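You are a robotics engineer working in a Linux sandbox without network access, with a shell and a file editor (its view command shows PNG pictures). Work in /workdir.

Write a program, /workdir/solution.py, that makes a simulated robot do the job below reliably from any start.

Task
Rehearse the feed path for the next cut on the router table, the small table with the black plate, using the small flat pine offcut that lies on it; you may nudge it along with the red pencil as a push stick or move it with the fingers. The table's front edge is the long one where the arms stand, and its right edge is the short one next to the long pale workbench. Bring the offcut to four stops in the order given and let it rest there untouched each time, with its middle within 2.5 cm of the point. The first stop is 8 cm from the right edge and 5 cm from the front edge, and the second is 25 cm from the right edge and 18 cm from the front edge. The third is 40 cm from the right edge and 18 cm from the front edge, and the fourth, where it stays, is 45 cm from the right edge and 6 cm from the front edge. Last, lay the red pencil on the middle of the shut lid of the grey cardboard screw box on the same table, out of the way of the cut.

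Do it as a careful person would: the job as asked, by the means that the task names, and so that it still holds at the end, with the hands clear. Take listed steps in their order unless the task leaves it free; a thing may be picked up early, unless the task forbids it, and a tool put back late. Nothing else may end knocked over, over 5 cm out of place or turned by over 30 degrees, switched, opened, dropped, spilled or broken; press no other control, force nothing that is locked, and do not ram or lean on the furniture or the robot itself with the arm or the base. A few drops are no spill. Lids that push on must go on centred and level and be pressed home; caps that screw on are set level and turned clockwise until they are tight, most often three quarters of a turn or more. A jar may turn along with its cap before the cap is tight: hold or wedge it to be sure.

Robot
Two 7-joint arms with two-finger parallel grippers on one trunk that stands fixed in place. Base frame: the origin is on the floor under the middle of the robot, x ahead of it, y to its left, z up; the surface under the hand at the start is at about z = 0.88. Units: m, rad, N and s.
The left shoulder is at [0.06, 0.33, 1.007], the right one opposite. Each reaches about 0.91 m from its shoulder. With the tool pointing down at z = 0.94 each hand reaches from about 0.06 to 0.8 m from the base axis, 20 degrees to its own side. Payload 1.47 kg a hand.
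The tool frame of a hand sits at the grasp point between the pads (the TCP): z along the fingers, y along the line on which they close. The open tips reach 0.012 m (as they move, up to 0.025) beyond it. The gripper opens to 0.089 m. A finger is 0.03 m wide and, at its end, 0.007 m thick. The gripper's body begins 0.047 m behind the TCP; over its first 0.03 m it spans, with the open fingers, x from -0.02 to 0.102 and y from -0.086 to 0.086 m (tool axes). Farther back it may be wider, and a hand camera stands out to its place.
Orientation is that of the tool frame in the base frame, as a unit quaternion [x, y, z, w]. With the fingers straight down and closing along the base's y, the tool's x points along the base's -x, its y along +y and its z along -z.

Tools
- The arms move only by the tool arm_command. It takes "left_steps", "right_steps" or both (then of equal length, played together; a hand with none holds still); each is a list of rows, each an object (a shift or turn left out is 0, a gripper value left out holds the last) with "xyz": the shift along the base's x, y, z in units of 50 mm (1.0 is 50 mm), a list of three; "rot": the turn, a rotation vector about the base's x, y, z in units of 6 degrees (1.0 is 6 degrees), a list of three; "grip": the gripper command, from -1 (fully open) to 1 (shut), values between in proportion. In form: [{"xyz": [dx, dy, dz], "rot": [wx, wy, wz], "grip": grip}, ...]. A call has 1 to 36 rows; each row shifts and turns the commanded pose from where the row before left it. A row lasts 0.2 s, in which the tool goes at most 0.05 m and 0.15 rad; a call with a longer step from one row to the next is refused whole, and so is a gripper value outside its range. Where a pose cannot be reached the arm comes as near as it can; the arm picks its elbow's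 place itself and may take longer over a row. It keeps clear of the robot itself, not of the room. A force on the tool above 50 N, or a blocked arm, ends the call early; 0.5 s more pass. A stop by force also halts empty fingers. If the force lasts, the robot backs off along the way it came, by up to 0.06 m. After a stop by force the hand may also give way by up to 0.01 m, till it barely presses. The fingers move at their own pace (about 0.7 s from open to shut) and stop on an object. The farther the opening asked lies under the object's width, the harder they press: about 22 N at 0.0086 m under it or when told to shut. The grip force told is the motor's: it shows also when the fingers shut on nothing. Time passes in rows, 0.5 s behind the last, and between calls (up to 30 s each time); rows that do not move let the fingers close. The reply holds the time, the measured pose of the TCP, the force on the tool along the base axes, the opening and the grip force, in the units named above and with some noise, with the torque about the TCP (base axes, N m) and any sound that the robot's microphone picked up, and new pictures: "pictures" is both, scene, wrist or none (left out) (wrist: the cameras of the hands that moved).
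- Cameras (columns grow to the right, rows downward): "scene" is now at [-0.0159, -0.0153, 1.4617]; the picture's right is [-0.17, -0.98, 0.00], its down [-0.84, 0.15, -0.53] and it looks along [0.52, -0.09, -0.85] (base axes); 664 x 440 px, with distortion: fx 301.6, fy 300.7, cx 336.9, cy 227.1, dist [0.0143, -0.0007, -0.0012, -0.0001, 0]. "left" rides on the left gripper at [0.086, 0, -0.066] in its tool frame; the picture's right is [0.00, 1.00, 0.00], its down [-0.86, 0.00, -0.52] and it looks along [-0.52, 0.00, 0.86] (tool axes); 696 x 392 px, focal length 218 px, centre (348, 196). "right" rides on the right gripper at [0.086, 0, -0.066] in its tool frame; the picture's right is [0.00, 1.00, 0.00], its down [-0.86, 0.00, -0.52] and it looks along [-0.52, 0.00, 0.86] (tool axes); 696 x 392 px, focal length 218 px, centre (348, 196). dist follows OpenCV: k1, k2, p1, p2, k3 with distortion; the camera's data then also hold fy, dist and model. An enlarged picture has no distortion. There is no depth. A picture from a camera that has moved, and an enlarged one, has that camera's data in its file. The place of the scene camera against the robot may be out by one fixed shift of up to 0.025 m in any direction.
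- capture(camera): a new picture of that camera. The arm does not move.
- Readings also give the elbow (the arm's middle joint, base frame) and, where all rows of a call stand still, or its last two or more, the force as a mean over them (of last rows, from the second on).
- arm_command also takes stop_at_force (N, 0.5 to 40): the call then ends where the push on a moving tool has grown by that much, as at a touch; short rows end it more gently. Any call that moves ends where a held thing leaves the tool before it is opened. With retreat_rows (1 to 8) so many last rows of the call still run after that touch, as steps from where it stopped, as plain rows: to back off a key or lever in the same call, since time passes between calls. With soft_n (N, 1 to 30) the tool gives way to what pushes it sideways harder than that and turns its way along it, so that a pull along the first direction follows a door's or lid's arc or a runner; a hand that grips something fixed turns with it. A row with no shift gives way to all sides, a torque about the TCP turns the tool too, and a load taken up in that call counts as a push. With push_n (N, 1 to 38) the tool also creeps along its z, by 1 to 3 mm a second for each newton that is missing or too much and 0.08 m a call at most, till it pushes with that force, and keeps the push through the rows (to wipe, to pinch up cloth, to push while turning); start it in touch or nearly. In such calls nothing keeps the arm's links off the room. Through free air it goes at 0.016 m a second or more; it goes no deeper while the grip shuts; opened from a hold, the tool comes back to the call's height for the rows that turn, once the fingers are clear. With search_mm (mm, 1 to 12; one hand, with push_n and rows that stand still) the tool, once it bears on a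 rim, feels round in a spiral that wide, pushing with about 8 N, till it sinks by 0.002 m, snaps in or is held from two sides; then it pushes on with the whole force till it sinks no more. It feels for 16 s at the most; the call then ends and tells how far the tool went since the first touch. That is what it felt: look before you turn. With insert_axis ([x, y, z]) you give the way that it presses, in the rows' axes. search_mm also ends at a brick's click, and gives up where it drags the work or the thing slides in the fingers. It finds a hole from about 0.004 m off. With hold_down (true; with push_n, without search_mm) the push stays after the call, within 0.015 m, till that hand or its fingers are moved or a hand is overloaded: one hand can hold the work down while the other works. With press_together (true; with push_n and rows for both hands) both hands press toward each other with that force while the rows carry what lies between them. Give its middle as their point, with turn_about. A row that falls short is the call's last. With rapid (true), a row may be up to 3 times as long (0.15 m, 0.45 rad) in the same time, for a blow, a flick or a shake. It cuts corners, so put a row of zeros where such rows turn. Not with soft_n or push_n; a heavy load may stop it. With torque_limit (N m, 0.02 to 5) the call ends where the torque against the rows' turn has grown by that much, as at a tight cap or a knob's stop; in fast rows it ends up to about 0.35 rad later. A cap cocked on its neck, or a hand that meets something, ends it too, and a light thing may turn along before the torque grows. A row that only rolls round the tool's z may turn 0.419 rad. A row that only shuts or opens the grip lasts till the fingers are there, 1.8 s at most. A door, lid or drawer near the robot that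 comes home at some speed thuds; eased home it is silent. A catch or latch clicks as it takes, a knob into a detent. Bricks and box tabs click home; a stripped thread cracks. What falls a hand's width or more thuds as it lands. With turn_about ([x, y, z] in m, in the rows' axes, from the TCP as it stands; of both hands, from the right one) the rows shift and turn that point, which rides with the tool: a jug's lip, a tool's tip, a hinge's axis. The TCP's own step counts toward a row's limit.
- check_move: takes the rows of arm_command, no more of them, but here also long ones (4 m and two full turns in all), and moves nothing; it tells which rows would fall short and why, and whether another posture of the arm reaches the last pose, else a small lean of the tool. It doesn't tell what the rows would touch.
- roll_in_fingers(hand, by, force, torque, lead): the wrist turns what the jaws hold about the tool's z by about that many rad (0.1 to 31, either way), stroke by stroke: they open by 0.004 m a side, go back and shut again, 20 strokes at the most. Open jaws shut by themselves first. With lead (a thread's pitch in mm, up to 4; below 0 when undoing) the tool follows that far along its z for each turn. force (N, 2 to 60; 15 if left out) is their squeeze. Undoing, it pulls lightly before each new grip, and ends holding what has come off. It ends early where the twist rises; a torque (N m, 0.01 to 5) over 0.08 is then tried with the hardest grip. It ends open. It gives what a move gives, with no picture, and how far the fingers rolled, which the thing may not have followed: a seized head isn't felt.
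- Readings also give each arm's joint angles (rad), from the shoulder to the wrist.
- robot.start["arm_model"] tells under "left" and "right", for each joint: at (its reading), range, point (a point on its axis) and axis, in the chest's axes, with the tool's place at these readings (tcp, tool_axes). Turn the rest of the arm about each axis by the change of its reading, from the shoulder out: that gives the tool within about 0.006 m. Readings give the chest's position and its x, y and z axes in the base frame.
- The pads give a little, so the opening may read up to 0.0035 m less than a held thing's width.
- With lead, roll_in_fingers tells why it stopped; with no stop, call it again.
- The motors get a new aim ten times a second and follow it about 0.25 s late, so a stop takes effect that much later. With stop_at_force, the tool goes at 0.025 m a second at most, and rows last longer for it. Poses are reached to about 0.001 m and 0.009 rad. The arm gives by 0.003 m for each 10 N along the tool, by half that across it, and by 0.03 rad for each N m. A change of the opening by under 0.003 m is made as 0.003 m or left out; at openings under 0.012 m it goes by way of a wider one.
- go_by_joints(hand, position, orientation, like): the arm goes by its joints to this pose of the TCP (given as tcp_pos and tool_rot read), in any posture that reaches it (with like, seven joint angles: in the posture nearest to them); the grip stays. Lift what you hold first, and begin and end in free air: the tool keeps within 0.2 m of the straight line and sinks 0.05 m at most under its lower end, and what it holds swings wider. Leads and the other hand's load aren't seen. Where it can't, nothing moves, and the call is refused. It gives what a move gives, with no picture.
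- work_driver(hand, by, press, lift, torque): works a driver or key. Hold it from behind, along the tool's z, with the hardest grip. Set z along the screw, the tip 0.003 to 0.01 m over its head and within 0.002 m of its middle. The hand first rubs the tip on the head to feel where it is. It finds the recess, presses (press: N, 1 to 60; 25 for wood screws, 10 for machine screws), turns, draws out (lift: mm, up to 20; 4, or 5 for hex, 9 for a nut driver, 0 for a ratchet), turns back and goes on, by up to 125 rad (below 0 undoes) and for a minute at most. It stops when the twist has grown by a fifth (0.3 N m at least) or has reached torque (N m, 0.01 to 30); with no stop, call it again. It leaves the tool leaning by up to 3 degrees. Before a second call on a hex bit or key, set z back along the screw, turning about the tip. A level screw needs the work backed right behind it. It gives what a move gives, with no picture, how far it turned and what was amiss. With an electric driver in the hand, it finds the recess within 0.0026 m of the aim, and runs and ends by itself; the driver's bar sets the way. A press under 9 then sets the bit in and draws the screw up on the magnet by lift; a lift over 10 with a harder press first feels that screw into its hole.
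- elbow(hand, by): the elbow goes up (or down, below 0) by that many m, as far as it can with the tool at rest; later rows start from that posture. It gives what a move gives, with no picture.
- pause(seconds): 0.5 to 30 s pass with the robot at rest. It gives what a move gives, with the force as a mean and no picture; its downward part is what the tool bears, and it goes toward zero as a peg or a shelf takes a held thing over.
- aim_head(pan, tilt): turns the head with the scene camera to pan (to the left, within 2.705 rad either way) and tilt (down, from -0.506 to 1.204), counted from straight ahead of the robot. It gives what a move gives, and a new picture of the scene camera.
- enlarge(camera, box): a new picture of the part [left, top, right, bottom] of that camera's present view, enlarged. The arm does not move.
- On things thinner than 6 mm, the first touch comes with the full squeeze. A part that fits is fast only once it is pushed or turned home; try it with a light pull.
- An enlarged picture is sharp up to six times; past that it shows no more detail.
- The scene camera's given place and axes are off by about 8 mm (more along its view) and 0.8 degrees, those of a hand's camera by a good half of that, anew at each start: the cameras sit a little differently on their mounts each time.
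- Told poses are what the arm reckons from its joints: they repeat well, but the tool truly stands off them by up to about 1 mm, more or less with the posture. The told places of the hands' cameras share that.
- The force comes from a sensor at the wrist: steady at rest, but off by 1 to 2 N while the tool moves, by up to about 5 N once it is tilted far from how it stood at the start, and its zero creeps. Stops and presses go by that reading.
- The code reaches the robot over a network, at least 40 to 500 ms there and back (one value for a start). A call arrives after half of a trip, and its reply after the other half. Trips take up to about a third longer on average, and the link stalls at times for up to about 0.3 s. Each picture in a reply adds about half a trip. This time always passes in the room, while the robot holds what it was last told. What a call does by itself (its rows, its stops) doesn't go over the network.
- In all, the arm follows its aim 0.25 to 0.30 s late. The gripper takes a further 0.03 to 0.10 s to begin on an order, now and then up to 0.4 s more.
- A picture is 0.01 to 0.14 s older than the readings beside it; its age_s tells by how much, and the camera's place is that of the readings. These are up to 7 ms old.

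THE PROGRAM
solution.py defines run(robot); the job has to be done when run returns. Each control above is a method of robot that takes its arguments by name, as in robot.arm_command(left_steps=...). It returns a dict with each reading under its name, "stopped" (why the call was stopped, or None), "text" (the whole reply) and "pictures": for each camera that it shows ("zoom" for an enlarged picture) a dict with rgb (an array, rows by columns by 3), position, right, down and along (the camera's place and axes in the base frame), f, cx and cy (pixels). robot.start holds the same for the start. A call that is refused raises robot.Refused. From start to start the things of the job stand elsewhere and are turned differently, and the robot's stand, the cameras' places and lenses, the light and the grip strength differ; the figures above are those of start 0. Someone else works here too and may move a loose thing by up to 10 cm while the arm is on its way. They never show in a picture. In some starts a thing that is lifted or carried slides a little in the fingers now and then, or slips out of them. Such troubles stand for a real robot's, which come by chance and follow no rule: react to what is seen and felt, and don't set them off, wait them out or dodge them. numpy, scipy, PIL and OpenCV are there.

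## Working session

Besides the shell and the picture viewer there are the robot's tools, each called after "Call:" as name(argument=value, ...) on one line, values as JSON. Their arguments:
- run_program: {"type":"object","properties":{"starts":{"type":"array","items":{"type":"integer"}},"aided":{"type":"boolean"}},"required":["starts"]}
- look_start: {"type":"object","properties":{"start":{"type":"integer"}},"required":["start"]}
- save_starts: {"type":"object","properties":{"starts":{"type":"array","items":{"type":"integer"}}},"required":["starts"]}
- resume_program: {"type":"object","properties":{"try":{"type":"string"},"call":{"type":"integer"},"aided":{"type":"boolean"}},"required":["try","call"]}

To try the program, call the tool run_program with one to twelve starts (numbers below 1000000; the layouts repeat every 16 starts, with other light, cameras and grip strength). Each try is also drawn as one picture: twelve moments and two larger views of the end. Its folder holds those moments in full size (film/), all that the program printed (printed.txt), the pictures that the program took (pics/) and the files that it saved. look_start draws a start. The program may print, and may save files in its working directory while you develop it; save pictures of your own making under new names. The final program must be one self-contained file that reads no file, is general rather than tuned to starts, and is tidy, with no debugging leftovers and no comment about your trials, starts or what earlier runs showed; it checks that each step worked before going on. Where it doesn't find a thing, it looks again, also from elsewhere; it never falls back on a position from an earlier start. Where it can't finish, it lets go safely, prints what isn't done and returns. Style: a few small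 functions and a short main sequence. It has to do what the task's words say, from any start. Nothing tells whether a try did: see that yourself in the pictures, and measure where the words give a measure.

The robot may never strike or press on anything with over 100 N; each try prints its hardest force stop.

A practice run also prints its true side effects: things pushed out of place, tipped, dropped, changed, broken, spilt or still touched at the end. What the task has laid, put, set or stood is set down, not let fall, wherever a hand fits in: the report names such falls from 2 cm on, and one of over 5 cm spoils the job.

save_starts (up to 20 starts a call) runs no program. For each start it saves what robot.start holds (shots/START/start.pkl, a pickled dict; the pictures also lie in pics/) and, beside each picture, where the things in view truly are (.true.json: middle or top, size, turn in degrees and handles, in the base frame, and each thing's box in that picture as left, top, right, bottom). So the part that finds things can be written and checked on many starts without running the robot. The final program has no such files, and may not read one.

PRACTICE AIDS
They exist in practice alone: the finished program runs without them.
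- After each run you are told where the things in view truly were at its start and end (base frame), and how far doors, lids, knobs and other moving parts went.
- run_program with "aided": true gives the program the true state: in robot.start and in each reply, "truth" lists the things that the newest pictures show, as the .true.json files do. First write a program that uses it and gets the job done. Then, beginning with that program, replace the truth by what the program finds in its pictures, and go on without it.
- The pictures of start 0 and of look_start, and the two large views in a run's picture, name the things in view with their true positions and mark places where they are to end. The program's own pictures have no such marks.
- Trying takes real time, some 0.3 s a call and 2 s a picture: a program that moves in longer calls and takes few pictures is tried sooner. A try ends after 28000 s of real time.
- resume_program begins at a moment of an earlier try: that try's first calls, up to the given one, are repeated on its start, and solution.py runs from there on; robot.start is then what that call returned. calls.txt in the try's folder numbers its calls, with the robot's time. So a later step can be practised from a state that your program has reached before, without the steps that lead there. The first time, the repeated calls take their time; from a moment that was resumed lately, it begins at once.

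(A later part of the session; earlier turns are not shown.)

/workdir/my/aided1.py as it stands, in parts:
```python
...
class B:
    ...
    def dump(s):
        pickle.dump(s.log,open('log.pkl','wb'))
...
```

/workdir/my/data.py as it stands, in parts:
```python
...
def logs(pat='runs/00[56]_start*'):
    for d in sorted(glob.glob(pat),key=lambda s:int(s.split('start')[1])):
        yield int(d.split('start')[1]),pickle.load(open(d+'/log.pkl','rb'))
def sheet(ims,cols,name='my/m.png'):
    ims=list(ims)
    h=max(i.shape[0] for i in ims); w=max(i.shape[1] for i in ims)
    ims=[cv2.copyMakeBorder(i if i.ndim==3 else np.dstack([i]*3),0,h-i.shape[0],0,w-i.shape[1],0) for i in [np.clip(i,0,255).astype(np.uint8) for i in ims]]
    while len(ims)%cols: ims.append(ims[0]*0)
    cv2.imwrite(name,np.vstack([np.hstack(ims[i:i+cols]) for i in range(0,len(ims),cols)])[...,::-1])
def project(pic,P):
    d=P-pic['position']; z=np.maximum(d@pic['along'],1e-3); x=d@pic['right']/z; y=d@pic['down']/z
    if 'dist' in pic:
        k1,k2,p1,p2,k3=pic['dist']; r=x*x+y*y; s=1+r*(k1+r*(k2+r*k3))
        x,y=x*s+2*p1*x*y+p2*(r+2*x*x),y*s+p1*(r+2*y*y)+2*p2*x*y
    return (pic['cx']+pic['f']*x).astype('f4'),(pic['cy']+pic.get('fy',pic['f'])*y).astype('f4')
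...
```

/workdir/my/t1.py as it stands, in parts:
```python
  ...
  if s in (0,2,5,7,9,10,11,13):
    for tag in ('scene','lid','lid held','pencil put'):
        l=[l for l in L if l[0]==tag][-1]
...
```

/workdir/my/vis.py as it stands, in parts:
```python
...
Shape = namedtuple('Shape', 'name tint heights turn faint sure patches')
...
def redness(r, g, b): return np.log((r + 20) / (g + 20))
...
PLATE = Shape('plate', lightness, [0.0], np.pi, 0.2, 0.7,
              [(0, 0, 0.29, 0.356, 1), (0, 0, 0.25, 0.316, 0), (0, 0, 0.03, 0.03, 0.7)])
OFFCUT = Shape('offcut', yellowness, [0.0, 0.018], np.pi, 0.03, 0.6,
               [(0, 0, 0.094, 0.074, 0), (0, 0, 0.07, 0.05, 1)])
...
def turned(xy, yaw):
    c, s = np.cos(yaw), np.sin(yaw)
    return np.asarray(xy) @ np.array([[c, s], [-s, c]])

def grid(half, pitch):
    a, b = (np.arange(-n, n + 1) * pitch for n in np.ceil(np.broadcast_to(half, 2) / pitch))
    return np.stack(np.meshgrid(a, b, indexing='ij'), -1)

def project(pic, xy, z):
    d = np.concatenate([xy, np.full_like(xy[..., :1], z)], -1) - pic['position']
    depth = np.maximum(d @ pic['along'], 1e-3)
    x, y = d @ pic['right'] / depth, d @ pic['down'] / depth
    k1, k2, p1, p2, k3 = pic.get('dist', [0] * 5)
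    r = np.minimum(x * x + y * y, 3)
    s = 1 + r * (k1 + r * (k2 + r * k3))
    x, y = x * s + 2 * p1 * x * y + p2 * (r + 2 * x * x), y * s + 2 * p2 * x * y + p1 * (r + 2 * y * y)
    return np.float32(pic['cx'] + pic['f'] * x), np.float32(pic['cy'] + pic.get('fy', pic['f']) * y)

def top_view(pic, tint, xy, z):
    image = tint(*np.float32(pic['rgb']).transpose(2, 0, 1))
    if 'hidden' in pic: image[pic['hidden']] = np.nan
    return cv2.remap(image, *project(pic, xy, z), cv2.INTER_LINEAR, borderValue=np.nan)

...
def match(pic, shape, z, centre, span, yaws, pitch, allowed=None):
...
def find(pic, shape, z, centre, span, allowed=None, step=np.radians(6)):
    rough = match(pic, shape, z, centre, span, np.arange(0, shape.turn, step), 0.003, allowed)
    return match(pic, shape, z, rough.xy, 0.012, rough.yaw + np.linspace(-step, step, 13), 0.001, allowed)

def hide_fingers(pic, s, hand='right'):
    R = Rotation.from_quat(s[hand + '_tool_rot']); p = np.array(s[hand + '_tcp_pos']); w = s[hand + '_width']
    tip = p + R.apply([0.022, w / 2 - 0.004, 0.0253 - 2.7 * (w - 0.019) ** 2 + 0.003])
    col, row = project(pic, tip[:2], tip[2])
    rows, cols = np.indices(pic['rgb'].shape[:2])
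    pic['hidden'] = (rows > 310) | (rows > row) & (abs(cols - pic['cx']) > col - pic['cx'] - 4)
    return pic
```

```bash
cd /workdir; cat > my/cal.py <<'E'
from vis import *
from scipy.optimize import least_squares
# axis, offset from the plate's middle, sign of the step in lightness along the axis, reach to each side
EDGES = [(0, -0.243, 1, 0.33), (1, -0.352, 1, 0.22), (0, -0.127, -1, 0.14), (0, 0.127, 1, 0.14), (1, -0.159, -1, 0.11), (1, 0.159, 1, 0.11)]
Z=0.88
def axes(pic): return np.array([pic['right'], pic['down'], pic['along']])

def corrected(pic, mount):
    right, down, along = Rotation.from_rotvec(mount[3:]).as_matrix() @ axes(pic)
    return dict(pic, position=pic['position'] + mount[:3] @ axes(pic), right=right, down=down, along=along)

def edge_rays(pic, plate, axis, offset, sign, reach):
    local = grid([0.024, reach], 0.001)[:, ::10] + [offset, 0]
    xy = plate.xy + turned(local[..., ::-1] if axis else local, plate.yaw)
    view = top_view(pic, lambda r, g, b: r, xy, Z)
    step = sign * (view[4:] - view[:-4])
    keep = ~np.isnan(step).any(0) & (np.nan_to_num(step).max(0) > 15)
    step = np.maximum(step[:, keep], 0)
    near = abs(np.arange(len(step))[:, None] - step.argmax(0)) <= 3
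    weight = (near * step ** 2)[..., None]
    points = (weight * xy[2:-2, keep]).sum(0) / weight.sum(0)
    return (np.c_[points, np.full(len(points), Z)] - pic['position']) @ axes(pic).T

def fit(pics, plate):
    rays=[[edge_rays(pic, plate, *e) for e in EDGES] for pic in pics]
    x0 = np.r_[np.zeros(6), plate.yaw, [e[1] for e in EDGES]]
    loose = np.repeat([0.003, 0.004, 0.05, 0.02], [3, 3, 1, 6])
    def misses(x):
        for pic, edges in zip(pics, rays):
            pic = corrected(pic, x[:6])
            for (axis, *_), offset, ray in zip(EDGES, x[7:], edges):
                ray = ray @ axes(pic)
                hit = pic['position'] + ray * (Z - pic['position'][2]) / ray[:, 2:]
                yield turned(hit[:, :2] - plate.xy, -x[6])[:, axis] - offset
    def cost(x,s):
        return np.r_[np.arctan(np.concatenate(list(misses(x))) / s), (x - x0) / loose]
    x = x0
    for s in (0.01,0.002):
        x = least_squares(cost, x, x_scale=0.01,args=(s,)).x
    return x, np.concatenate(list(misses(x)))
E
cat > my/v5.py <<'E'
import sys,time,pickle; sys.path.insert(0,'my')
from data import logs,sheet
from cal import *
np.set_printoptions(suppress=True,precision=1,linewidth=200)
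out={}
for st,L in logs():
    t=L[0][2]['router table top']['top']; org=np.array([t[0]-.19,t[1]-.35])
    pl=match(L[0][1],PLATE,0.88,np.array([0.5,0]),np.array([0.3,0.4]),np.radians(np.arange(-30,31,3)),0.005)
    pics=[hide_fingers(pic,s) for tag,pic,tr,s in L[1:4]]
    pl=match(pics[0],PLATE,0.88,pl.xy,0.06,pl.yaw+np.radians(np.arange(-4,5,1)),0.003)
    x,res=fit(pics,pl)
    corner=pl.xy+turned(x[7:9],x[6])
    errs=[]
    for tag,pic,tr,s in L:
        if tag in('pine scrap hover','pine scrap put') and np.linalg.norm(pic['position']-s['right_tcp_pos'])<0.15:
            hide_fingers(pic,s); T=tr['pine scrap']
            f=match(corrected(pic,x[:6]),OFFCUT,0.88,np.array(T['centre'][:2]),0.015,np.radians(T['yaw']+np.arange(-2,3)),0.001)
            errs.append((f.xy-T['centre'][:2])*1000)
    print(st,'corner',(corner-org)*1000,'yaw %.2f'%(np.degrees(x[6])),'mount',x[:3]*1000,np.degrees(x[3:6]),'inl %.2f'%(abs(res)<.0015).mean(),len(res),'plate',(x[9:]-x[[7,7,8,8]])*1000,'offcut',np.mean(errs,0),np.abs(errs).max(0))
    out[st]=x
pickle.dump(out,open('my/mounts.pkl','wb'))
E
time python3 my/v5.py
```

```text
0 corner [-5.1 -1.5] yaw -0.04 mount [ 0.1  1.8 -2.7] [ 0.2 -0.3  0. ] inl 0.93 402 plate [117.3 372.4 192.8 511.2] offcut [1.5 2.1] [2. 3.]
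1 corner [-2.6 -3.1] yaw 0.17 mount [ 1.4  0.8 -0.7] [-0.2  0.1  0.2] inl 0.94 390 plate [116.9 373.3 192.3 512.6] offcut [ 1.3 -0.6] [2. 2.]
2 corner [-6.3 -2.1] yaw 0.09 mount [-1.4 -2.3  1.4] [-0.5 -0.4  0.2] inl 0.95 418 plate [117.3 373.3 192.6 512.1] offcut [-1.5  1.5] [2. 2.]
3 corner [-5.5 -3.9] yaw 0.14 mount [2.4 1.4 2. ] [ 0.  -0.3 -0.1] inl 0.90 392 plate [116.6 371.6 192.1 510.4] offcut [-0.1 -1.9] [1. 2.]
4 corner [-2.8 -3.4] yaw 0.01 mount [0.5 0.  0.6] [-0.1 -0.6  0.5] inl 0.93 376 plate [116.9 373.1 193.  512.6] offcut [1.1 0. ] [3. 1.]
5 corner [-4.6 -4.3] yaw -0.01 mount [2.7 1.5 2.6] [ 0.2 -0.1  0.4] inl 0.92 398 plate [117.  372.7 192.7 511.6] offcut [-0.1 -2.1] [2. 3.]
6 corner [-5.4  0.3] yaw 0.05 mount [0.5 5.1 7.4] [ 0.4  0.2 -0. ] inl 0.84 377 plate [116.6 372.9 191.5 511.8] offcut [0.3 0.9] [1. 2.]
7 corner [-5.3 -0.2] yaw -0.26 mount [ 5.7 -0.9  7.4] [ 0.3 -0.1  0.3] inl 0.94 382 plate [117.1 373.7 192.3 512.7] offcut [-0.3  0.4] [1. 1.]
8 corner [-5.7 -2.2] yaw 0.07 mount [-0.5  3.5  5.6] [ 0.1 -0.1 -0.1] inl 0.91 356 plate [117.3 373.5 193.1 512.4] offcut [0.1 1.9] [1. 3.]
9 corner [-4.7 -1.9] yaw -0.19 mount [2.  3.2 0.6] [ 0.4  0.2 -0.1] inl 0.90 393 plate [116.9 371.4 192.5 509.8] offcut [1.3 0.6] [2. 2.]
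10 corner [-4.3 -1.4] yaw -0.14 mount [ 2.7  0.5 -3.1] [ 0.1 -0.1  0.2] inl 0.94 398 plate [116.4 372.4 191.5 511.1] offcut [ 0.8 -0.5] [1. 2.]
11 corner [-3.3 -2.4] yaw 0.07 mount [ 0.1  1.6 10.6] [ 0.5 -0.1 -0.4] inl 0.90 375 plate [117.4 373.1 192.8 512.7] offcut [2.3 0.3] [3. 1.]
12 corner [-4.3 -1.9] yaw 0.07 mount [ -0.8   5.6 -12.2] [-0.1 -0.1 -0.1] inl 0.95 394 plate [117.1 372.2 192.3 511.3] offcut [1.3 1.1] [2. 2.]
13 corner [-4.3 -0.9] yaw -0.11 mount [ -3.5  -0.9 -10.4] [0.1 0.1 0.3] inl 0.94 433 plate [116.6 371.3 191.9 509.9] offcut [1.6 1.8] [10.  8.]
real	0m23.342s
user	0m23.116s
sys	0m0.274s
```

```bash
cd /workdir; cat > my/v6.py <<'E'
import sys,time,pickle; sys.path.insert(0,'my')
from data import logs,sheet
from cal import *
np.set_printoptions(suppress=True,precision=2,linewidth=200)
M=pickle.load(open('my/mounts.pkl','rb'))
P=[];Ld=[];ims=[]
for st,L in logs():
    if st==12:
        for k in ('pine scrap','cream driver bit','impact driver','five amp hour battery'): print(L[1][2][k])
    for i,(tag,pic,tr,s) in enumerate(L):
        if 'dist' in pic or np.linalg.norm(pic['position']-s['right_tcp_pos'])>0.15: continue
        pic=corrected(pic,M[st][:6])
        if tag=='pencil hover':
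            T=tr['pencil']; xy=np.array(T['centre'][:2])+turned(grid([0.1,0.015],0.0005),np.radians(T['yaw']))
            P.append(cv2.remap(pic['rgb'],*project(pic,xy,0.885),cv2.INTER_LINEAR).transpose(1,0,2))
        if tag=='lid':
            T=tr['screw box lid']; xy=np.array(T['centre'][:2])+turned(grid([0.09,0.06],0.0005),np.radians(-6))
            Ld.append(cv2.remap(pic['rgb'],*project(pic,xy,0.945),cv2.INTER_LINEAR)[::-1,::-1])
m=np.mean(P,0)
print(redness(*m[28:33].mean(0).T)[::8])
sheet([cv2.resize(p,None,fx=1.5,fy=1.5) for p in P[:13]+[m]],2,'my/m1.png')
sheet(Ld[:9]+[np.mean(Ld,0)],5,'my/m2.png')
E
python3 my/v6.py
```

```text
{'name': 'pine scrap', 'centre': [0.545, 0.178, 0.889], 'size': [0.07, 0.05, 0.018], 'yaw': 7.0, 'tilt': 0, 'foot_top_z': [0.88, 0.898]}
{'name': 'cream driver bit', 'centre': [0.607, 0.183, 0.909], 'moves': 'turns', 'axis': [-1.0, -0.09, 0.0], 'pivot': [0.627, 0.185, 0.909], 'now': -0.0, 'shut_open': [0.0, 360.0]}
{'name': 'impact driver', 'centre': [0.683, 0.248, 0.915], 'size': [0.174, 0.073, 0.12], 'yaw': -85.0, 'tilt': 90, 'foot_top_z': [0.875, 0.956]}
{'name': 'five amp hour battery', 'centre': [0.666, 0.36, 0.917], 'size': [0.052, 0.072, 0.112], 'yaw': -85.0, 'tilt': 90, 'foot_top_z': [0.88, 0.954]}
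[0.06 0.06 0.06 0.12 0.25 0.24 0.09 0.02 0.02 0.2  0.71 0.74 0.75 0.73 0.74 0.77 0.78 0.79 0.81 0.82 0.81 0.81 0.79 0.76 0.75 0.74 0.73 0.73 0.73 0.75 0.77 0.82 0.83 0.8  0.78 0.78 0.79 0.79 0.77
 0.76 0.74 0.74 0.72 0.58 0.19 0.15 0.13 0.05 0.04 0.04 0.04]
```

View /workdir/my/m1.png

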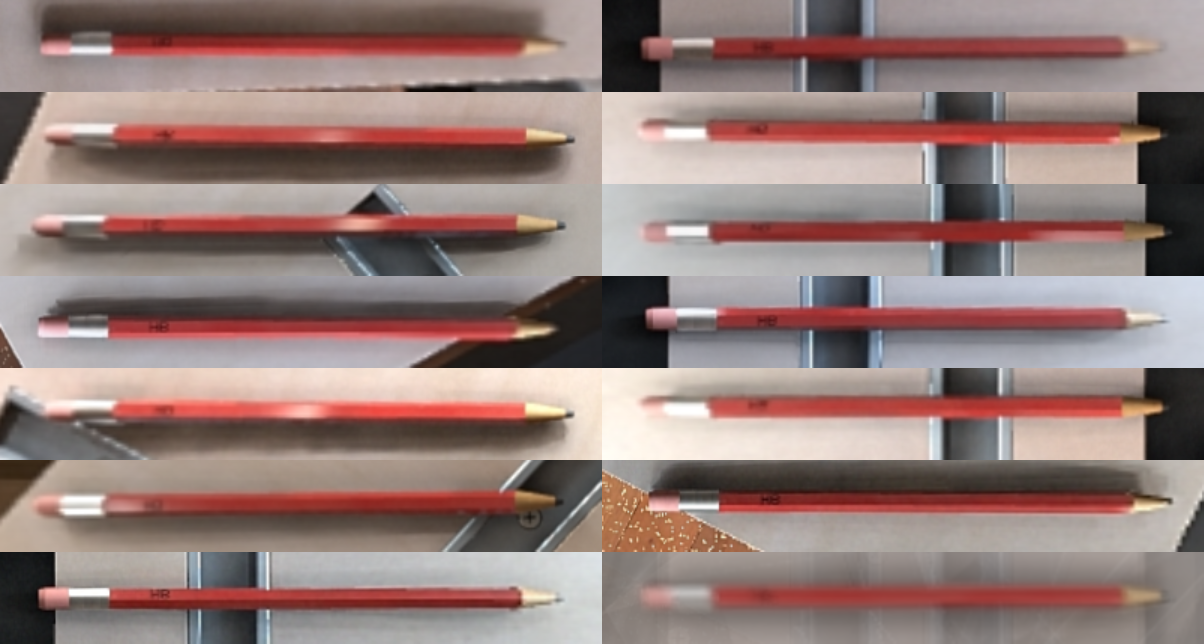

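View /workdir/my/m2.png

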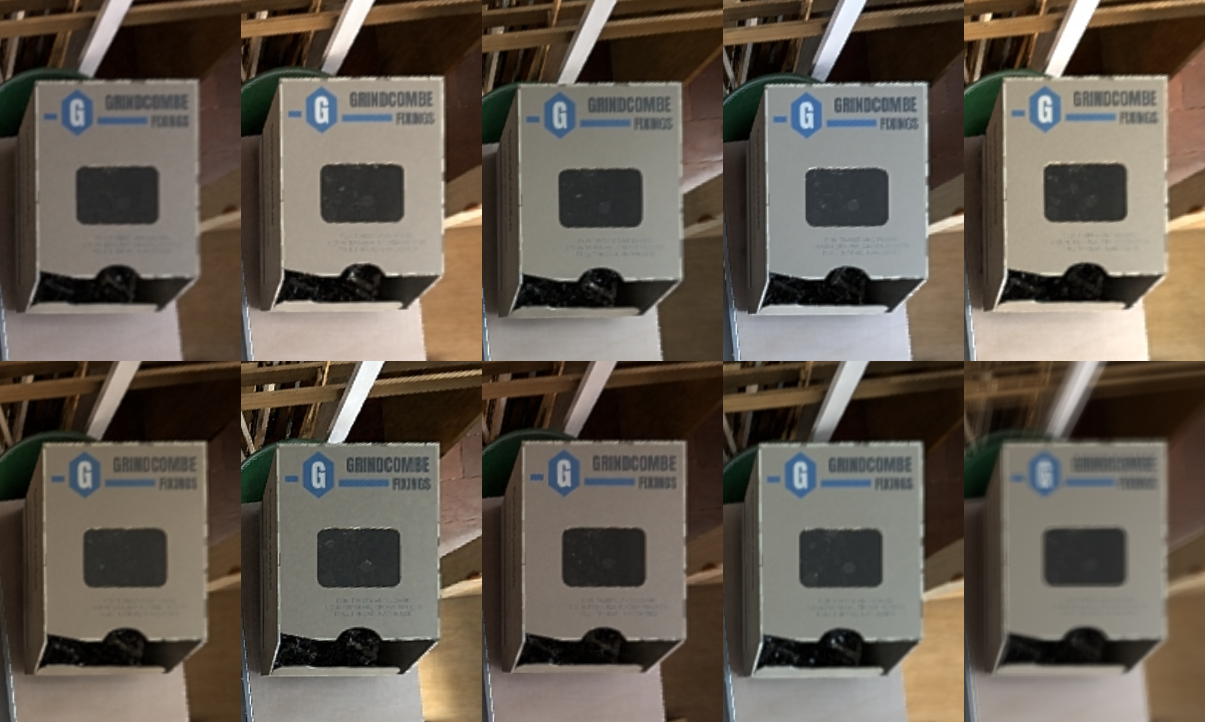

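```bash
cd /workdir; cat > my/v7.py <<'E'
import sys,time,pickle; sys.path.insert(0,'my')
from data import logs,sheet
for st,L in logs('runs/005_start12'):
    sheet([L[i][1]['rgb'] for i in (8,9,10,13)],2)
    for i in (8,9,10,13): print(L[i][0],L[i][3]['left_tcp_pos'],L[i][3]['left_tool_rot'],L[i][3]['left_wrist_force'],L[i][2]['cream driver bit']['centre'],L[i][2]['impact driver'])
for st,L in logs():
    t=L[0][2]['router table top']['top']; o=(t[0]-.19,t[1]-.35)
    print(st,[(k[:6],round(v['centre'][1]-o[1],3),round(v['centre'][0]-o[0],3),v['yaw']) for k,v in L[0][2].items() if k in('pine scrap','pencil','screw box','impact driver')],round(o[0],2),round(o[1],2))
E
python3 my/v7.py
```

```text
pine scrap hover [0.5442, 0.1786, 0.9891] [-0.062, 0.998, 0.001, -0.001] [0.0, -0.3, -0.1] [0.607, 0.183, 0.909] {'name': 'impact driver', 'centre': [0.683, 0.248, 0.915], 'size': [0.174, 0.073, 0.12], 'yaw': -85.0, 'tilt': 90, 'foot_top_z': [0.875, 0.956]}
pine scrap low [0.5455, 0.1785, 0.9362] [-0.062, 0.998, 0.001, 0.0] [-0.1, -0.1, 0.4] [0.607, 0.183, 0.909] {'name': 'impact driver', 'centre': [0.683, 0.248, 0.915], 'size': [0.174, 0.073, 0.12], 'yaw': -85.0, 'tilt': 90, 'foot_top_z': [0.875, 0.956]}
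pine scrap held [0.5443, 0.1783, 0.918] [-0.063, 0.998, 0.001, 0.001] [0.3, 1.2, -4.3] [0.607, 0.184, 0.914] {'name': 'impact driver', 'centre': [0.684, 0.248, 0.916], 'size': [0.174, 0.073, 0.12], 'yaw': -86.0, 'tilt': 87, 'foot_top_z': [0.873, 0.96]}
pine scrap low [0.3611, 0.4494, 1.1799] [0.98, 0.199, 0.002, 0.001] [0.0, -0.3, 0.1] [0.607, 0.184, 0.914] {'name': 'impact driver', 'centre': [0.684, 0.248, 0.916], 'size': [0.174, 0.073, 0.12], 'yaw': -86.0, 'tilt': 87, 'foot_top_z': [0.873, 0.96]}
0 [('pine s', 0.145, 0.03, -83.0), ('pencil', 0.013, 0.131, -178.0), ('screw ', 0.062, 0.382, -96.0), ('impact', 0.548, 0.423, -85.0)] 0.21 -0.35
1 [('pine s', 0.287, 0.223, 84.0), ('pencil', 0.075, 0.086, -24.0), ('screw ', 0.062, 0.382, -96.0), ('impact', 0.548, 0.423, -85.0)] 0.21 -0.3
2 [('pine s', 0.347, 0.344, 93.0), ('pencil', 0.146, 0.077, -49.0), ('screw ', 0.062, 0.382, -96.0), ('impact', 0.548, 0.423, -85.0)] 0.21 -0.3
3 [('pine s', 0.402, 0.08, -180.0), ('pencil', 0.085, 0.027, 119.0), ('screw ', 0.062, 0.382, -96.0), ('impact', 0.548, 0.423, -85.0)] 0.26 -0.3
4 [('pine s', 0.326, 0.181, 95.0), ('pencil', 0.075, 0.179, -28.0), ('impact', 0.548, 0.423, -85.0), ('screw ', 0.062, 0.382, -96.0)] 0.26 -0.3
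5 [('pine s', 0.328, 0.076, 97.0), ('pencil', 0.07, 0.217, 47.0), ('impact', 0.548, 0.423, -85.0), ('screw ', 0.062, 0.382, -96.0)] 0.21 -0.3
6 [('pine s', 0.379, 0.326, -94.0), ('pencil', 0.035, 0.087, 153.0), ('impact', 0.548, 0.423, -85.0), ('screw ', 0.062, 0.382, -96.0)] 0.21 -0.3
7 [('pine s', 0.226, 0.259, 96.0), ('pencil', 0.049, 0.14, -134.0), ('screw ', 0.062, 0.382, -96.0), ('impact', 0.548, 0.423, -85.0)] 0.26 -0.3
8 [('pine s', 0.437, 0.25, 5.0), ('pencil', 0.282, 0.267, -88.0), ('screw ', 0.062, 0.382, -96.0), ('impact', 0.548, 0.423, -85.0)] 0.21 -0.3
9 [('pine s', 0.217, 0.143, -90.0), ('pencil', 0.079, 0.079, -19.0), ('screw ', 0.062, 0.382, -96.0), ('impact', 0.548, 0.423, -85.0)] 0.26 -0.3
10 [('pine s', 0.42, 0.296, 88.0), ('pencil', 0.103, 0.1, -53.0), ('screw ', 0.062, 0.382, -96.0), ('impact', 0.548, 0.423, -85.0)] 0.21 -0.3
11 [('pine s', 0.311, 0.068, -93.0), ('pencil', 0.114, 0.091, 100.0), ('screw ', 0.062, 0.382, -96.0), ('impact', 0.548, 0.423, -85.0)] 0.26 -0.3
12 [('pine s', 0.478, 0.285, 7.0), ('pencil', 0.098, 0.177, -171.0), ('screw ', 0.062, 0.382, -96.0), ('impact', 0.548, 0.423, -85.0)] 0.26 -0.3
13 [('pine s', 0.384, 0.158, -173.0), ('pencil', 0.096, 0.113, 70.0), ('screw ', 0.062, 0.382, -96.0)] 0.31 -0.3
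```

View /workdir/my/m.png

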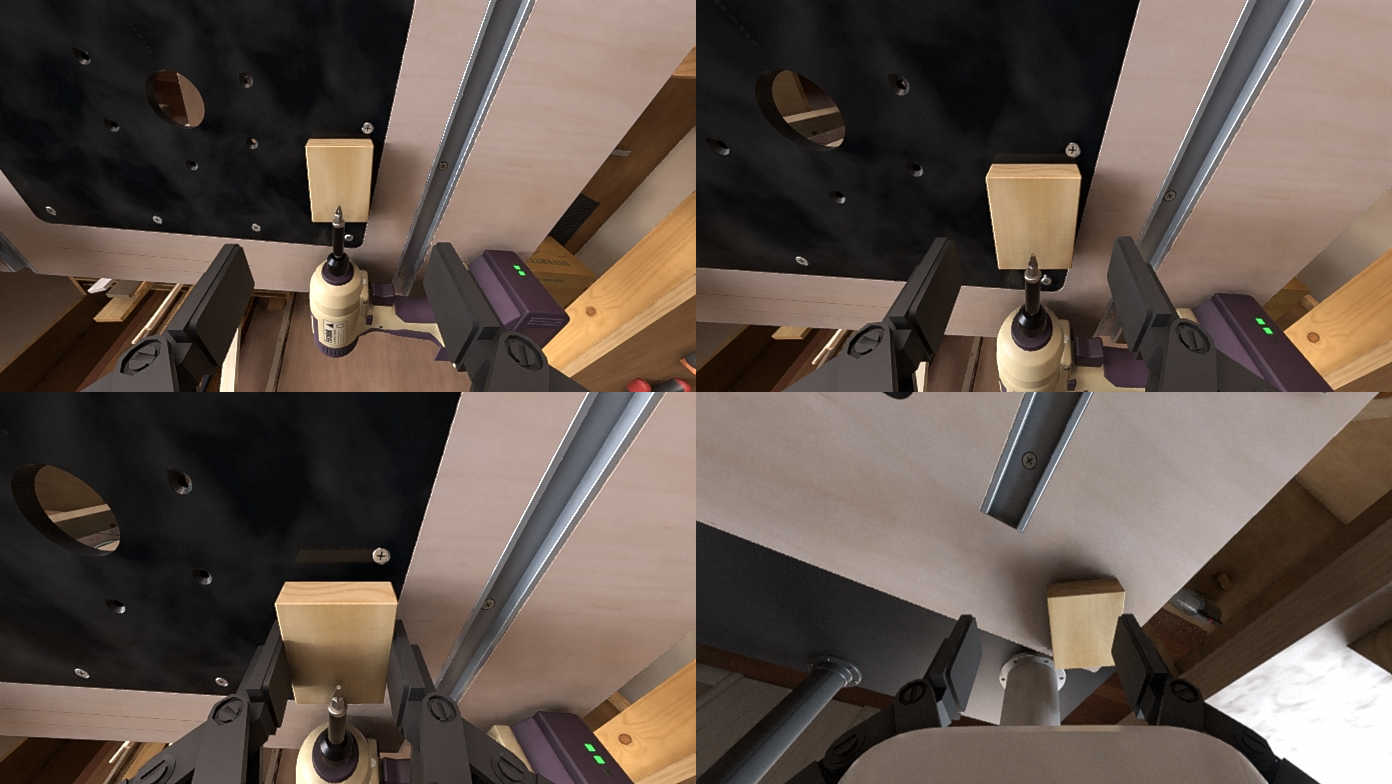

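```bash
cd /workdir
cat > my/v8.py <<'E'
import sys,time,pickle; sys.path.insert(0,'my')
from data import logs,sheet
from cal import *
np.set_printoptions(suppress=True,precision=1,linewidth=200)
M=pickle.load(open('my/mounts.pkl','rb'))
PENCIL = Shape('pencil', redness, [0.004], np.pi, 0.06, 0.6,[(0, 0, 0.16, 0.024, 0), (0.0, 0, 0.136, 0.008, 1)])
LID = Shape('lid', lightness, [0.065], 2 * np.pi, 0.08, 0.6,
            [(-0.003, 0, 0.104, 0.078, 1), (-0.008, 0, 0.028, 0.041, 0), (-0.05, 0, 0.012, 0.02, 0),
             (-0.053, 0, 0.008, 0.078, 0), (0.033, 0.02, 0.018, 0.016, 0.4), (0.029, -0.003, 0.004, 0.024, 0.4),(0.038,-0.015,0.008,0.042,0.6)])
def wrap(a,p=np.pi): return (a+p/2)%p-p/2
def rep(f,T,shape): return '%.2f(%+.0f %+.0f %+.0f)'%(f.score,*((f.xy-T['centre'][:2])*1000),np.degrees(wrap(f.yaw-np.radians(T.get('yaw',-6)),shape.turn)))
for st,L in logs():
    if st%2!=int(sys.argv[1]): continue
    t=L[0][2]['router table top']['top']; org=np.array([t[0]-.1946,t[1]-.352])
    allowed=lambda xy:((xy-org>0.003)&(xy-org<[0.447,0.697])).all(-1)
    pl=match(L[0][1],PLATE,0.88,np.array([0.5,0]),np.array([0.3,0.4]),np.radians(np.arange(-30,31,3)),0.005)
    pl=match(L[0][1],PLATE,0.88,pl.xy,0.01,np.radians(np.arange(-3,3,.5)),0.002)
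    shift=np.r_[org+[0.2447,0.352]-pl.xy,0]
    line=[]
    for i,(tag,pic,tr,s) in enumerate(L):
        whole=(org+[0.225,0.35],np.array([0.225,0.35]))
        if 'dist' in pic:
            pic=dict(pic,position=pic['position']+shift)
            line.append(tag+' O'+rep(find(pic,OFFCUT,.88,*whole,allowed),tr['pine scrap'],OFFCUT))
            if tag=='scene': line.append('P'+rep(find(pic,PENCIL,.88,*whole,allowed),tr['pencil'],PENCIL))
            else: line.append('P'+rep(find(pic,PENCIL,.945,np.array(tr['screw box lid']['centre'][:2]),0.06),tr['pencil'],PENCIL))
            line.append('L'+rep(find(pic,LID,.88,*whole,step=np.radians(10)),tr['screw box lid'],LID))
        elif tag in('survey1','lid','lid held') or i==len(L)-2:
            pic=corrected(hide_fingers(pic,s),M[st][:6])
            if tag!='survey1': whole=(np.array(tr['screw box lid']['centre'][:2]),0.12)
            line.append(tag+' L'+rep(find(pic,LID,.88,*whole,step=np.radians(10)),tr['screw box lid'],LID))
    print(st,' '.join(line),flush=True)
E
python3 my/v8.py 0 > my/o1.txt 2>&1 & python3 my/v8.py 1 > my/o2.txt 2>&1; wait; cat my/o1.txt my/o2.txt
```

```text
0 scene O0.88(+5 +4 +0) P0.91(+0 +7 +1) L0.85(-3 +7 -1) survey1 L0.88(-1 +1 -1) lid L0.88(+1 +2 -1) lid held L0.44(+58 +49 -97) pencil put L0.75(+0 +1 -1) end O0.91(+3 -1 +0) P0.52(-1 +0 +3) L0.80(-4 +7 -1)
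2 scene O0.77(-4 +3 -3) P0.89(+7 -6 +0) L0.88(+1 +2 -1) survey1 L0.89(-2 +2 -1) lid L0.88(-1 +1 -1) lid held L0.44(-92 +64 -86) pencil put L0.75(-1 +1 -1) end O0.91(+1 +0 +0) P0.54(+9 +36 -4) L0.78(+1 +2 -1)
4 scene O0.64(-6 -0 +0) P0.92(+11 -15 +1) L0.84(+11 -11 -1) survey1 L0.90(+2 -0 -1) lid L0.89(+2 -1 -1) lid held L0.44(+55 +45 -112) pencil put L0.72(+2 +0 -1) end O0.90(-4 +0 +0) P0.65(+14 -4 +0) L0.77(+10 -11 -1)
6 scene O0.74(-1 +3 +4) P0.90(-7 -1 +0) L0.84(+0 -7 -2) survey1 L0.87(-2 +3 -1) lid L0.85(+0 +1 -1) lid held L0.43(+58 +45 -96) pencil put L0.71(+0 +2 -1) end O0.92(+0 +5 +1) P0.47(+3 -12 +1) L0.79(-1 -7 -2)
8 scene O0.74(-6 +2 +1) P0.57(-3 -4 -2) L0.85(+2 +4 +1) survey1 L0.87(-1 +1 -1) lid L0.87(+0 +1 -1) lid held L0.47(+59 +46 -89) pencil put L0.72(+0 +2 -1) end O0.88(+0 +0 +0) P0.61(+2 -1 -2) L0.81(+1 +4 +1)
10 scene O0.73(-5 +2 +2) P0.91(+9 -4 +0) L0.84(+0 +4 -1) survey1 L0.87(+0 -0 -1) lid L0.84(+0 -2 -1) lid held L0.41(-19 +65 +101) pencil put L0.73(+1 -1 -1) end O0.91(+2 +1 +2) P0.54(+1 -2 +0) L0.79(+0 +4 -1)
12 scene O0.75(+1 +8 -1) P0.92(-4 +1 +0) L0.87(+3 -1 -1) survey1 L0.87(-1 +1 -1) lid L0.88(+0 +0 -1) lid held L0.51(-104 +65 -84) pencil put L0.74(+0 +0 -1) end O0.87(+1 +8 -1) P0.61(+6 -7 +3) L0.81(+2 -1 -1)
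1 scene O0.74(-4 -2 +0) P0.92(+11 +2 +1) L0.83(-7 +7 -1) survey1 L0.89(+1 -0 -1) lid L0.88(+2 +0 -1) lid held L0.41(-89 +61 -84) pencil put L0.73(+1 -1 -1) end O0.91(+4 +0 -1) P0.60(-5 +14 -1) L0.75(-8 +7 -1)
3 scene O0.81(-2 +1 +0) P0.85(-4 -10 +0) L0.85(+7 -11 -1) survey1 L0.87(-2 -0 -1) lid L0.85(-1 -2 -1) lid held L0.42(+59 +47 -89) pencil put L0.73(-1 -1 -1) end O0.85(-6 +2 +0) P0.65(+8 -17 +0) L0.81(+6 -11 -1)
5 scene O0.84(-1 +3 +4) P0.90(+5 +3 +0) L0.86(+4 -1 -1) survey1 L0.87(+0 -2 -1) lid L0.87(+0 -2 -1) lid held L0.44(+59 +45 -96) pencil put L0.74(+0 -2 -1) end O0.92(-3 +3 -1) P0.58(+8 -1 +6) L0.80(+4 -1 -1)
7 scene O0.73(+0 -12 -1) P0.78(+0 -20 -1) L0.81(+15 -23 -1) survey1 L0.87(-1 -0 -1) lid L0.89(+0 -1 -1) lid held L0.44(+56 +45 -112) pencil put L0.73(+0 -1 -1) end O0.88(-2 -1 -1) P0.59(+19 -28 +0) L0.77(+14 -23 -1)
9 scene O0.76(-4 +3 +2) P0.91(+8 -2 -1) L0.84(+1 -1 -1) survey1 L0.88(-1 -0 -1) lid L0.89(+0 +0 -1) lid held L0.45(+60 +48 -94) pencil put L0.73(+0 +0 -1) end O0.87(+0 +2 +2) P0.59(+4 +6 +1) L0.76(+0 -0 -1)
11 scene O0.91(-1 -1 +3) P0.90(+0 -2 +1) L0.86(+4 -4 -1) survey1 L0.87(+1 +1 -1) lid L0.86(+2 +0 -1) lid held L0.45(+60 +44 -89) pencil put L0.72(+2 +0 -1) end O0.91(-1 +2 +1) P0.73(+7 +2 +0) L0.79(+3 -4 -1)
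13 scene O0.67(+5 +5 -2) P0.85(+0 +8 +0) L0.81(-5 +2 -1) survey1 L0.88(-1 +1 -1) lid L0.88(+0 +0 -1) lid held L0.48(-104 +66 -84) pencil put L0.75(+0 +0 -1) end O0.87(-1 +2 -2) P0.64(-4 +9 -1) L0.77(-6 +2 -2)
```

```bash
cd /workdir; cat > my/v9.py <<'E'
import sys,time,pickle; sys.path.insert(0,'my')
from data import logs,sheet
from cal import *
M=pickle.load(open('my/mounts.pkl','rb'))
rows=pickle.load(open('my/res_pine_scrap.pkl','rb'))
bad=sorted([r for r in rows if np.hypot(r[4],r[5])>45],key=lambda r:-r[3])[:12]
low=sorted([r for r in rows if np.hypot(r[4],r[5])<20 and r[2]!='scene'],key=lambda r:r[3])[:12]
out={}
for st,L in logs():
    for k,r in enumerate(bad+low):
        if r[0]!=st: continue
        tag,pic,tr,s=L[r[1]]
        c=np.array(tr['pine scrap']['centre'][:2])+np.array(r[4:6])/1000
        xy=c+grid([0.08,0.08],0.001)
        hand=min(['left','right'],key=lambda h:np.linalg.norm(pic['position']-s[h+'_tcp_pos']))
        hide_fingers(pic,s,hand)
        a=cv2.remap(pic['rgb'],*project(pic,xy,0.898),cv2.INTER_LINEAR)
        v=np.min([top_view(pic,yellowness,xy,.88+h) for h in (0,.018)],0)
        b=np.dstack([np.nan_to_num(v)*500+40]*3); b[np.isnan(v)]=(0,0,120)
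        im=np.ascontiguousarray(np.clip(np.hstack([a,b]),0,255).astype('u1')[::-1,::-1])
        cv2.putText(im,'%d %s %.2f'%(st,tag[-7:],r[3]),(2,12),0,.45,(255,255,0))
        out[k]=im
sheet([out[k] for k in sorted(out)],4)
E
python3 my/v9.py
```

```text
(no output)
```

View /workdir/my/m.png

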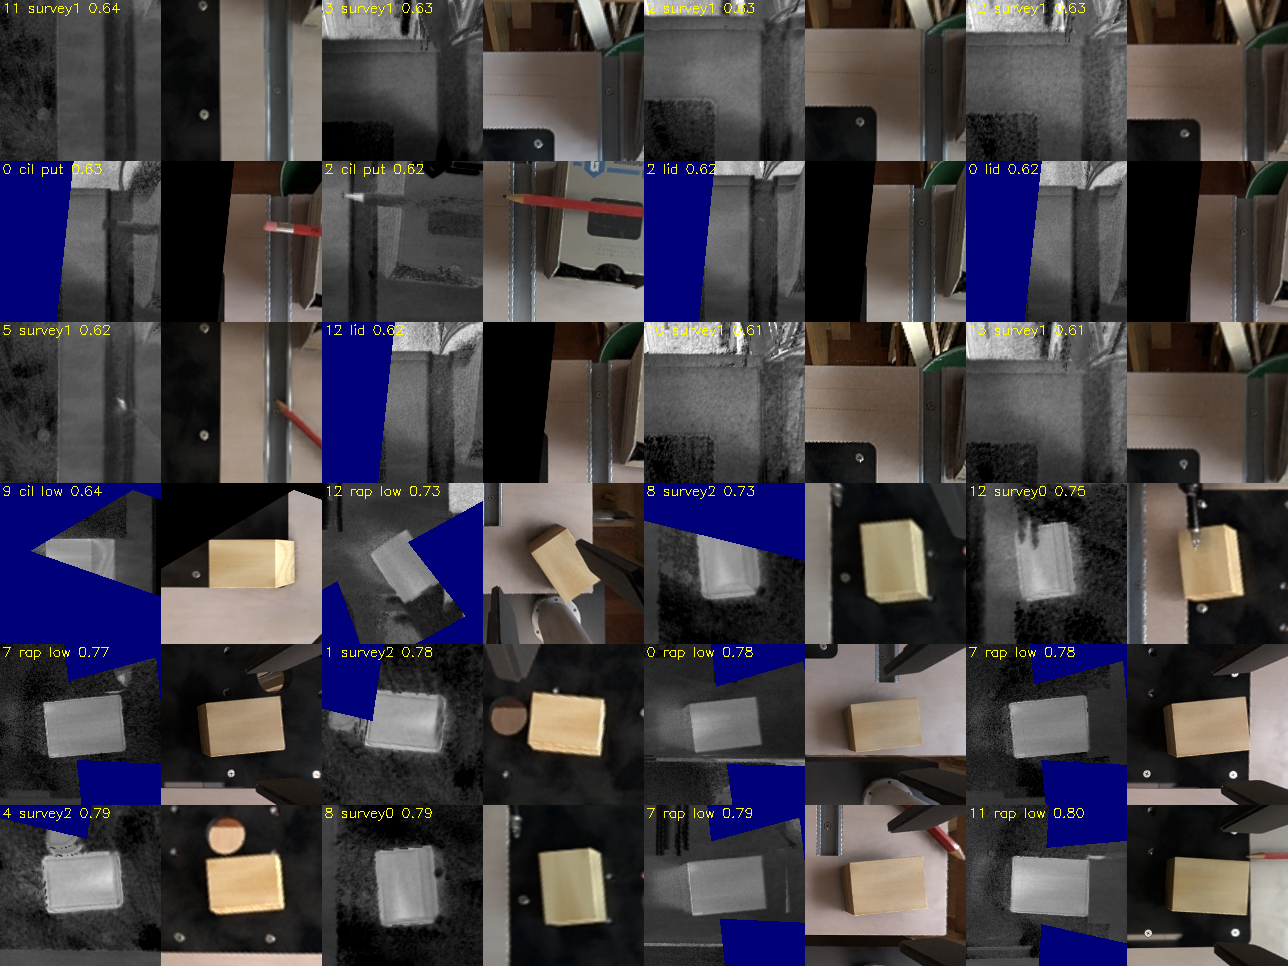

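```bash
cd /workdir; cat > my/v10.py <<'E'
import sys,time,pickle; sys.path.insert(0,'my')
from data import logs,sheet
from cal import *
cv2.setNumThreads(1)
M=pickle.load(open('my/mounts.pkl','rb'))
def y2(r,g,b): return np.log((g+60)/(b+60))
def y3(r,g,b): return np.log((g+20)/(b+20))-0.25*np.log((r+20)/(g+20))
def y4(r,g,b): return (g-b)/(g+120)
V={'f.03':OFFCUT,'f.08':OFFCUT._replace(faint=0.08),'f.14':OFFCUT._replace(faint=0.14),'k60 f.08':OFFCUT._replace(tint=y2,faint=.08),'y3 f.08':OFFCUT._replace(tint=y3,faint=.08)}
res={k:[] for k in V}
for st,L in logs():
    if st%2!=int(sys.argv[1]): continue
    t=L[0][2]['router table top']['top']; org=np.array([t[0]-.1946,t[1]-.352])
    on=lambda xy:((xy-org>0.003)&(xy-org<[0.447,0.697])).all(-1)
    for i,(tag,pic,tr,s) in enumerate(L):
        if tag not in('survey0','survey1','survey2','pine scrap hover','pine scrap low') or i>14: continue
        if np.linalg.norm(pic['position']-s['right_tcp_pos'])>0.15: continue
        pic=corrected(hide_fingers(pic,s),M[st][:6]); T=tr['pine scrap']; c=np.array(T['centre'][:2])
        for k,sh in V.items():
            a=match(pic,sh,.88,c,0.01,np.radians(T['yaw']+np.arange(-2,3,2)),0.001).score if tag not in('survey1','survey2') else np.nan
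            b=match(pic,sh,.88,org+[.225,.35],np.array([.225,.35]),np.radians(np.arange(0,180,15)),0.004,lambda xy:on(xy)&(np.linalg.norm(xy-c,axis=-1)>0.055)).score
            res[k].append((st,i,a,b))
for k,r in res.items():
    r=np.array(r); print(k,'true',np.round(np.sort(r[:,2])[:5],2),'med %.2f'%np.nanmedian(r[:,2]),'false',np.round(np.sort(r[:,3])[-5:],2),r[np.nanargmin(r[:,2]),:2],r[r[:,3].argmax(),:2])
E
python3 my/v10.py 0 > my/o1.txt 2>&1 & python3 my/v10.py 1 > my/o2.txt 2>&1; wait; cat my/o1.txt my/o2.txt
```

```text
f.03 true [0.72 0.79 0.8  0.81 0.84] med 0.89 false [0.62 0.64 0.64 0.65 0.69] [12.  1.] [0. 2.]
f.08 true [0.67 0.72 0.77 0.77 0.77] med 0.83 false [0.49 0.5  0.5  0.5  0.56] [12.  1.] [10. 10.]
f.14 true [0.59 0.59 0.65 0.65 0.66] med 0.71 false [0.37 0.38 0.38 0.41 0.49] [12.  1.] [10. 10.]
k60 f.08 true [0.71 0.71 0.76 0.77 0.78] med 0.82 false [0.4  0.41 0.44 0.44 0.55] [12. 13.] [10. 10.]
y3 f.08 true [0.68 0.73 0.76 0.76 0.78] med 0.83 false [0.44 0.44 0.46 0.48 0.58] [12.  1.] [10. 10.]
f.03 true [0.8  0.81 0.83 0.85 0.86] med 0.91 false [0.63 0.63 0.63 0.64 0.65] [13.  1.] [9. 2.]
f.08 true [0.75 0.76 0.78 0.78 0.79] med 0.84 false [0.48 0.48 0.49 0.49 0.51] [3. 1.] [13.  1.]
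f.14 true [0.64 0.64 0.66 0.67 0.67] med 0.73 false [0.36 0.37 0.37 0.37 0.39] [7. 9.] [13.  1.]
k60 f.08 true [0.73 0.76 0.79 0.79 0.79] med 0.83 false [0.41 0.41 0.43 0.44 0.44] [3. 1.] [5. 1.]
y3 f.08 true [0.75 0.76 0.78 0.79 0.8 ] med 0.84 false [0.42 0.42 0.42 0.43 0.44] [13.  1.] [13.  1.]
```

```bash
cd /workdir; cat > my/v11.py <<'E'
import sys,time,pickle; sys.path.insert(0,'my')
from data import logs,sheet
from cal import *
cv2.setNumThreads(1)
M=pickle.load(open('my/mounts.pkl','rb'))
P = Shape('pencil', redness, [0.004], np.pi, 0.06, 0.6,[(0, 0, 0.16, 0.024, 0), (0.0, 0, 0.136, 0.008, 1)])
def r60(r,g,b): return np.log((r+60)/(g+60))
V={'f.06':P,'f.15':P._replace(faint=0.15),'k60 f.08':P._replace(tint=r60,faint=.08),'k60 f.15':P._replace(tint=r60,faint=.15)}
res={k:[] for k in V}
for st,L in logs():
    if st%2!=int(sys.argv[1]): continue
    t=L[0][2]['router table top']['top']; org=np.array([t[0]-.1946,t[1]-.352])
    on=lambda xy:((xy-org>0.003)&(xy-org<[0.447,0.697])).all(-1)
    for i,(tag,pic,tr,s) in enumerate(L):
        if tag not in('survey0','survey1','survey2','pencil hover','pencil low','pencil put'): continue
        if np.linalg.norm(pic['position']-s['right_tcp_pos'])>0.15: continue
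        pic=corrected(hide_fingers(pic,s),M[st][:6]); T=tr['pencil']; c=np.array(T['centre'][:2]); yaw=np.radians(T['yaw']); z=.88 if T['centre'][2]<.92 else .945
        def away(xy):
            l=abs(turned(xy-c,-yaw)); return (l[...,0]>0.1)|(l[...,1]>0.012)
        for k,sh in V.items():
            a=match(pic,sh,z,c,0.01,yaw+np.radians(np.arange(-1,2,1)),0.001) 
            e=np.linalg.norm(a.xy-c-turned([0.0045,0],yaw))*1000
            b=match(pic,sh,.88,org+[.225,.35],np.array([.225,.35]),np.radians(np.arange(0,180,10)),0.004,lambda xy:on(xy)&away(xy)).score if i<6 else 0
            res[k].append((st,i,a.score if tag not in('survey1','survey2') else np.nan,b,e if 'pencil' in tag else 0))
for k,r in res.items():
    r=np.array(r); print(k,'true',np.round(np.sort(r[:,2])[:5],2),'med %.2f'%np.nanmedian(r[:,2]),'false',np.round(np.sort(r[:,3])[-5:],2),r[np.nanargmin(r[:,2]),:2],r[r[:,3].argmax(),:2],'err',np.round(np.sort(r[:,4])[-6:],1))
E
python3 my/v11.py 0 > my/o1.txt 2>&1 & python3 my/v11.py 1 > my/o2.txt 2>&1; wait; cat my/o1.txt my/o2.txt
```

```text
f.06 true [0.79 0.79 0.86 0.86 0.86] med 0.92 false [0.45 0.47 0.47 0.48 0.5 ] [10.  5.] [12.  2.] err [2.8 2.8 3.3 4.1 4.2 7.6]
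f.15 true [0.76 0.78 0.84 0.84 0.84] med 0.89 false [0.31 0.31 0.31 0.31 0.33] [10.  5.] [12.  2.] err [2.8 2.8 3.3 4.1 4.2 7.6]
k60 f.08 true [0.78 0.85 0.86 0.87 0.87] med 0.91 false [0.36 0.36 0.36 0.36 0.37] [10.  5.] [4. 1.] err [2.8 2.8 3.2 3.3 4.2 6.2]
k60 f.15 true [0.74 0.82 0.82 0.82 0.82] med 0.87 false [0.26 0.26 0.26 0.27 0.27] [10.  5.] [4. 1.] err [2.8 2.8 3.2 3.3 4.2 6.2]
f.06 true [0.61 0.84 0.87 0.87 0.88] med 0.92 false [0.51 0.51 0.53 0.56 0.6 ] [11. 26.] [13.  5.] err [2.2 2.5 2.7 2.7 2.7 5. ]
f.15 true [0.58 0.79 0.84 0.84 0.85] med 0.90 false [0.31 0.32 0.34 0.35 0.35] [11. 26.] [13.  5.] err [2.2 2.5 2.7 2.7 2.7 5. ]
k60 f.08 true [0.59 0.84 0.87 0.87 0.88] med 0.91 false [0.36 0.36 0.4  0.43 0.48] [11. 26.] [7. 1.] err [2.2 2.5 2.7 2.7 2.7 5. ]
k60 f.15 true [0.54 0.76 0.81 0.83 0.83] med 0.88 false [0.26 0.26 0.26 0.26 0.31] [11. 26.] [7. 1.] err [2.2 2.5 2.7 2.7 2.7 5. ]
```

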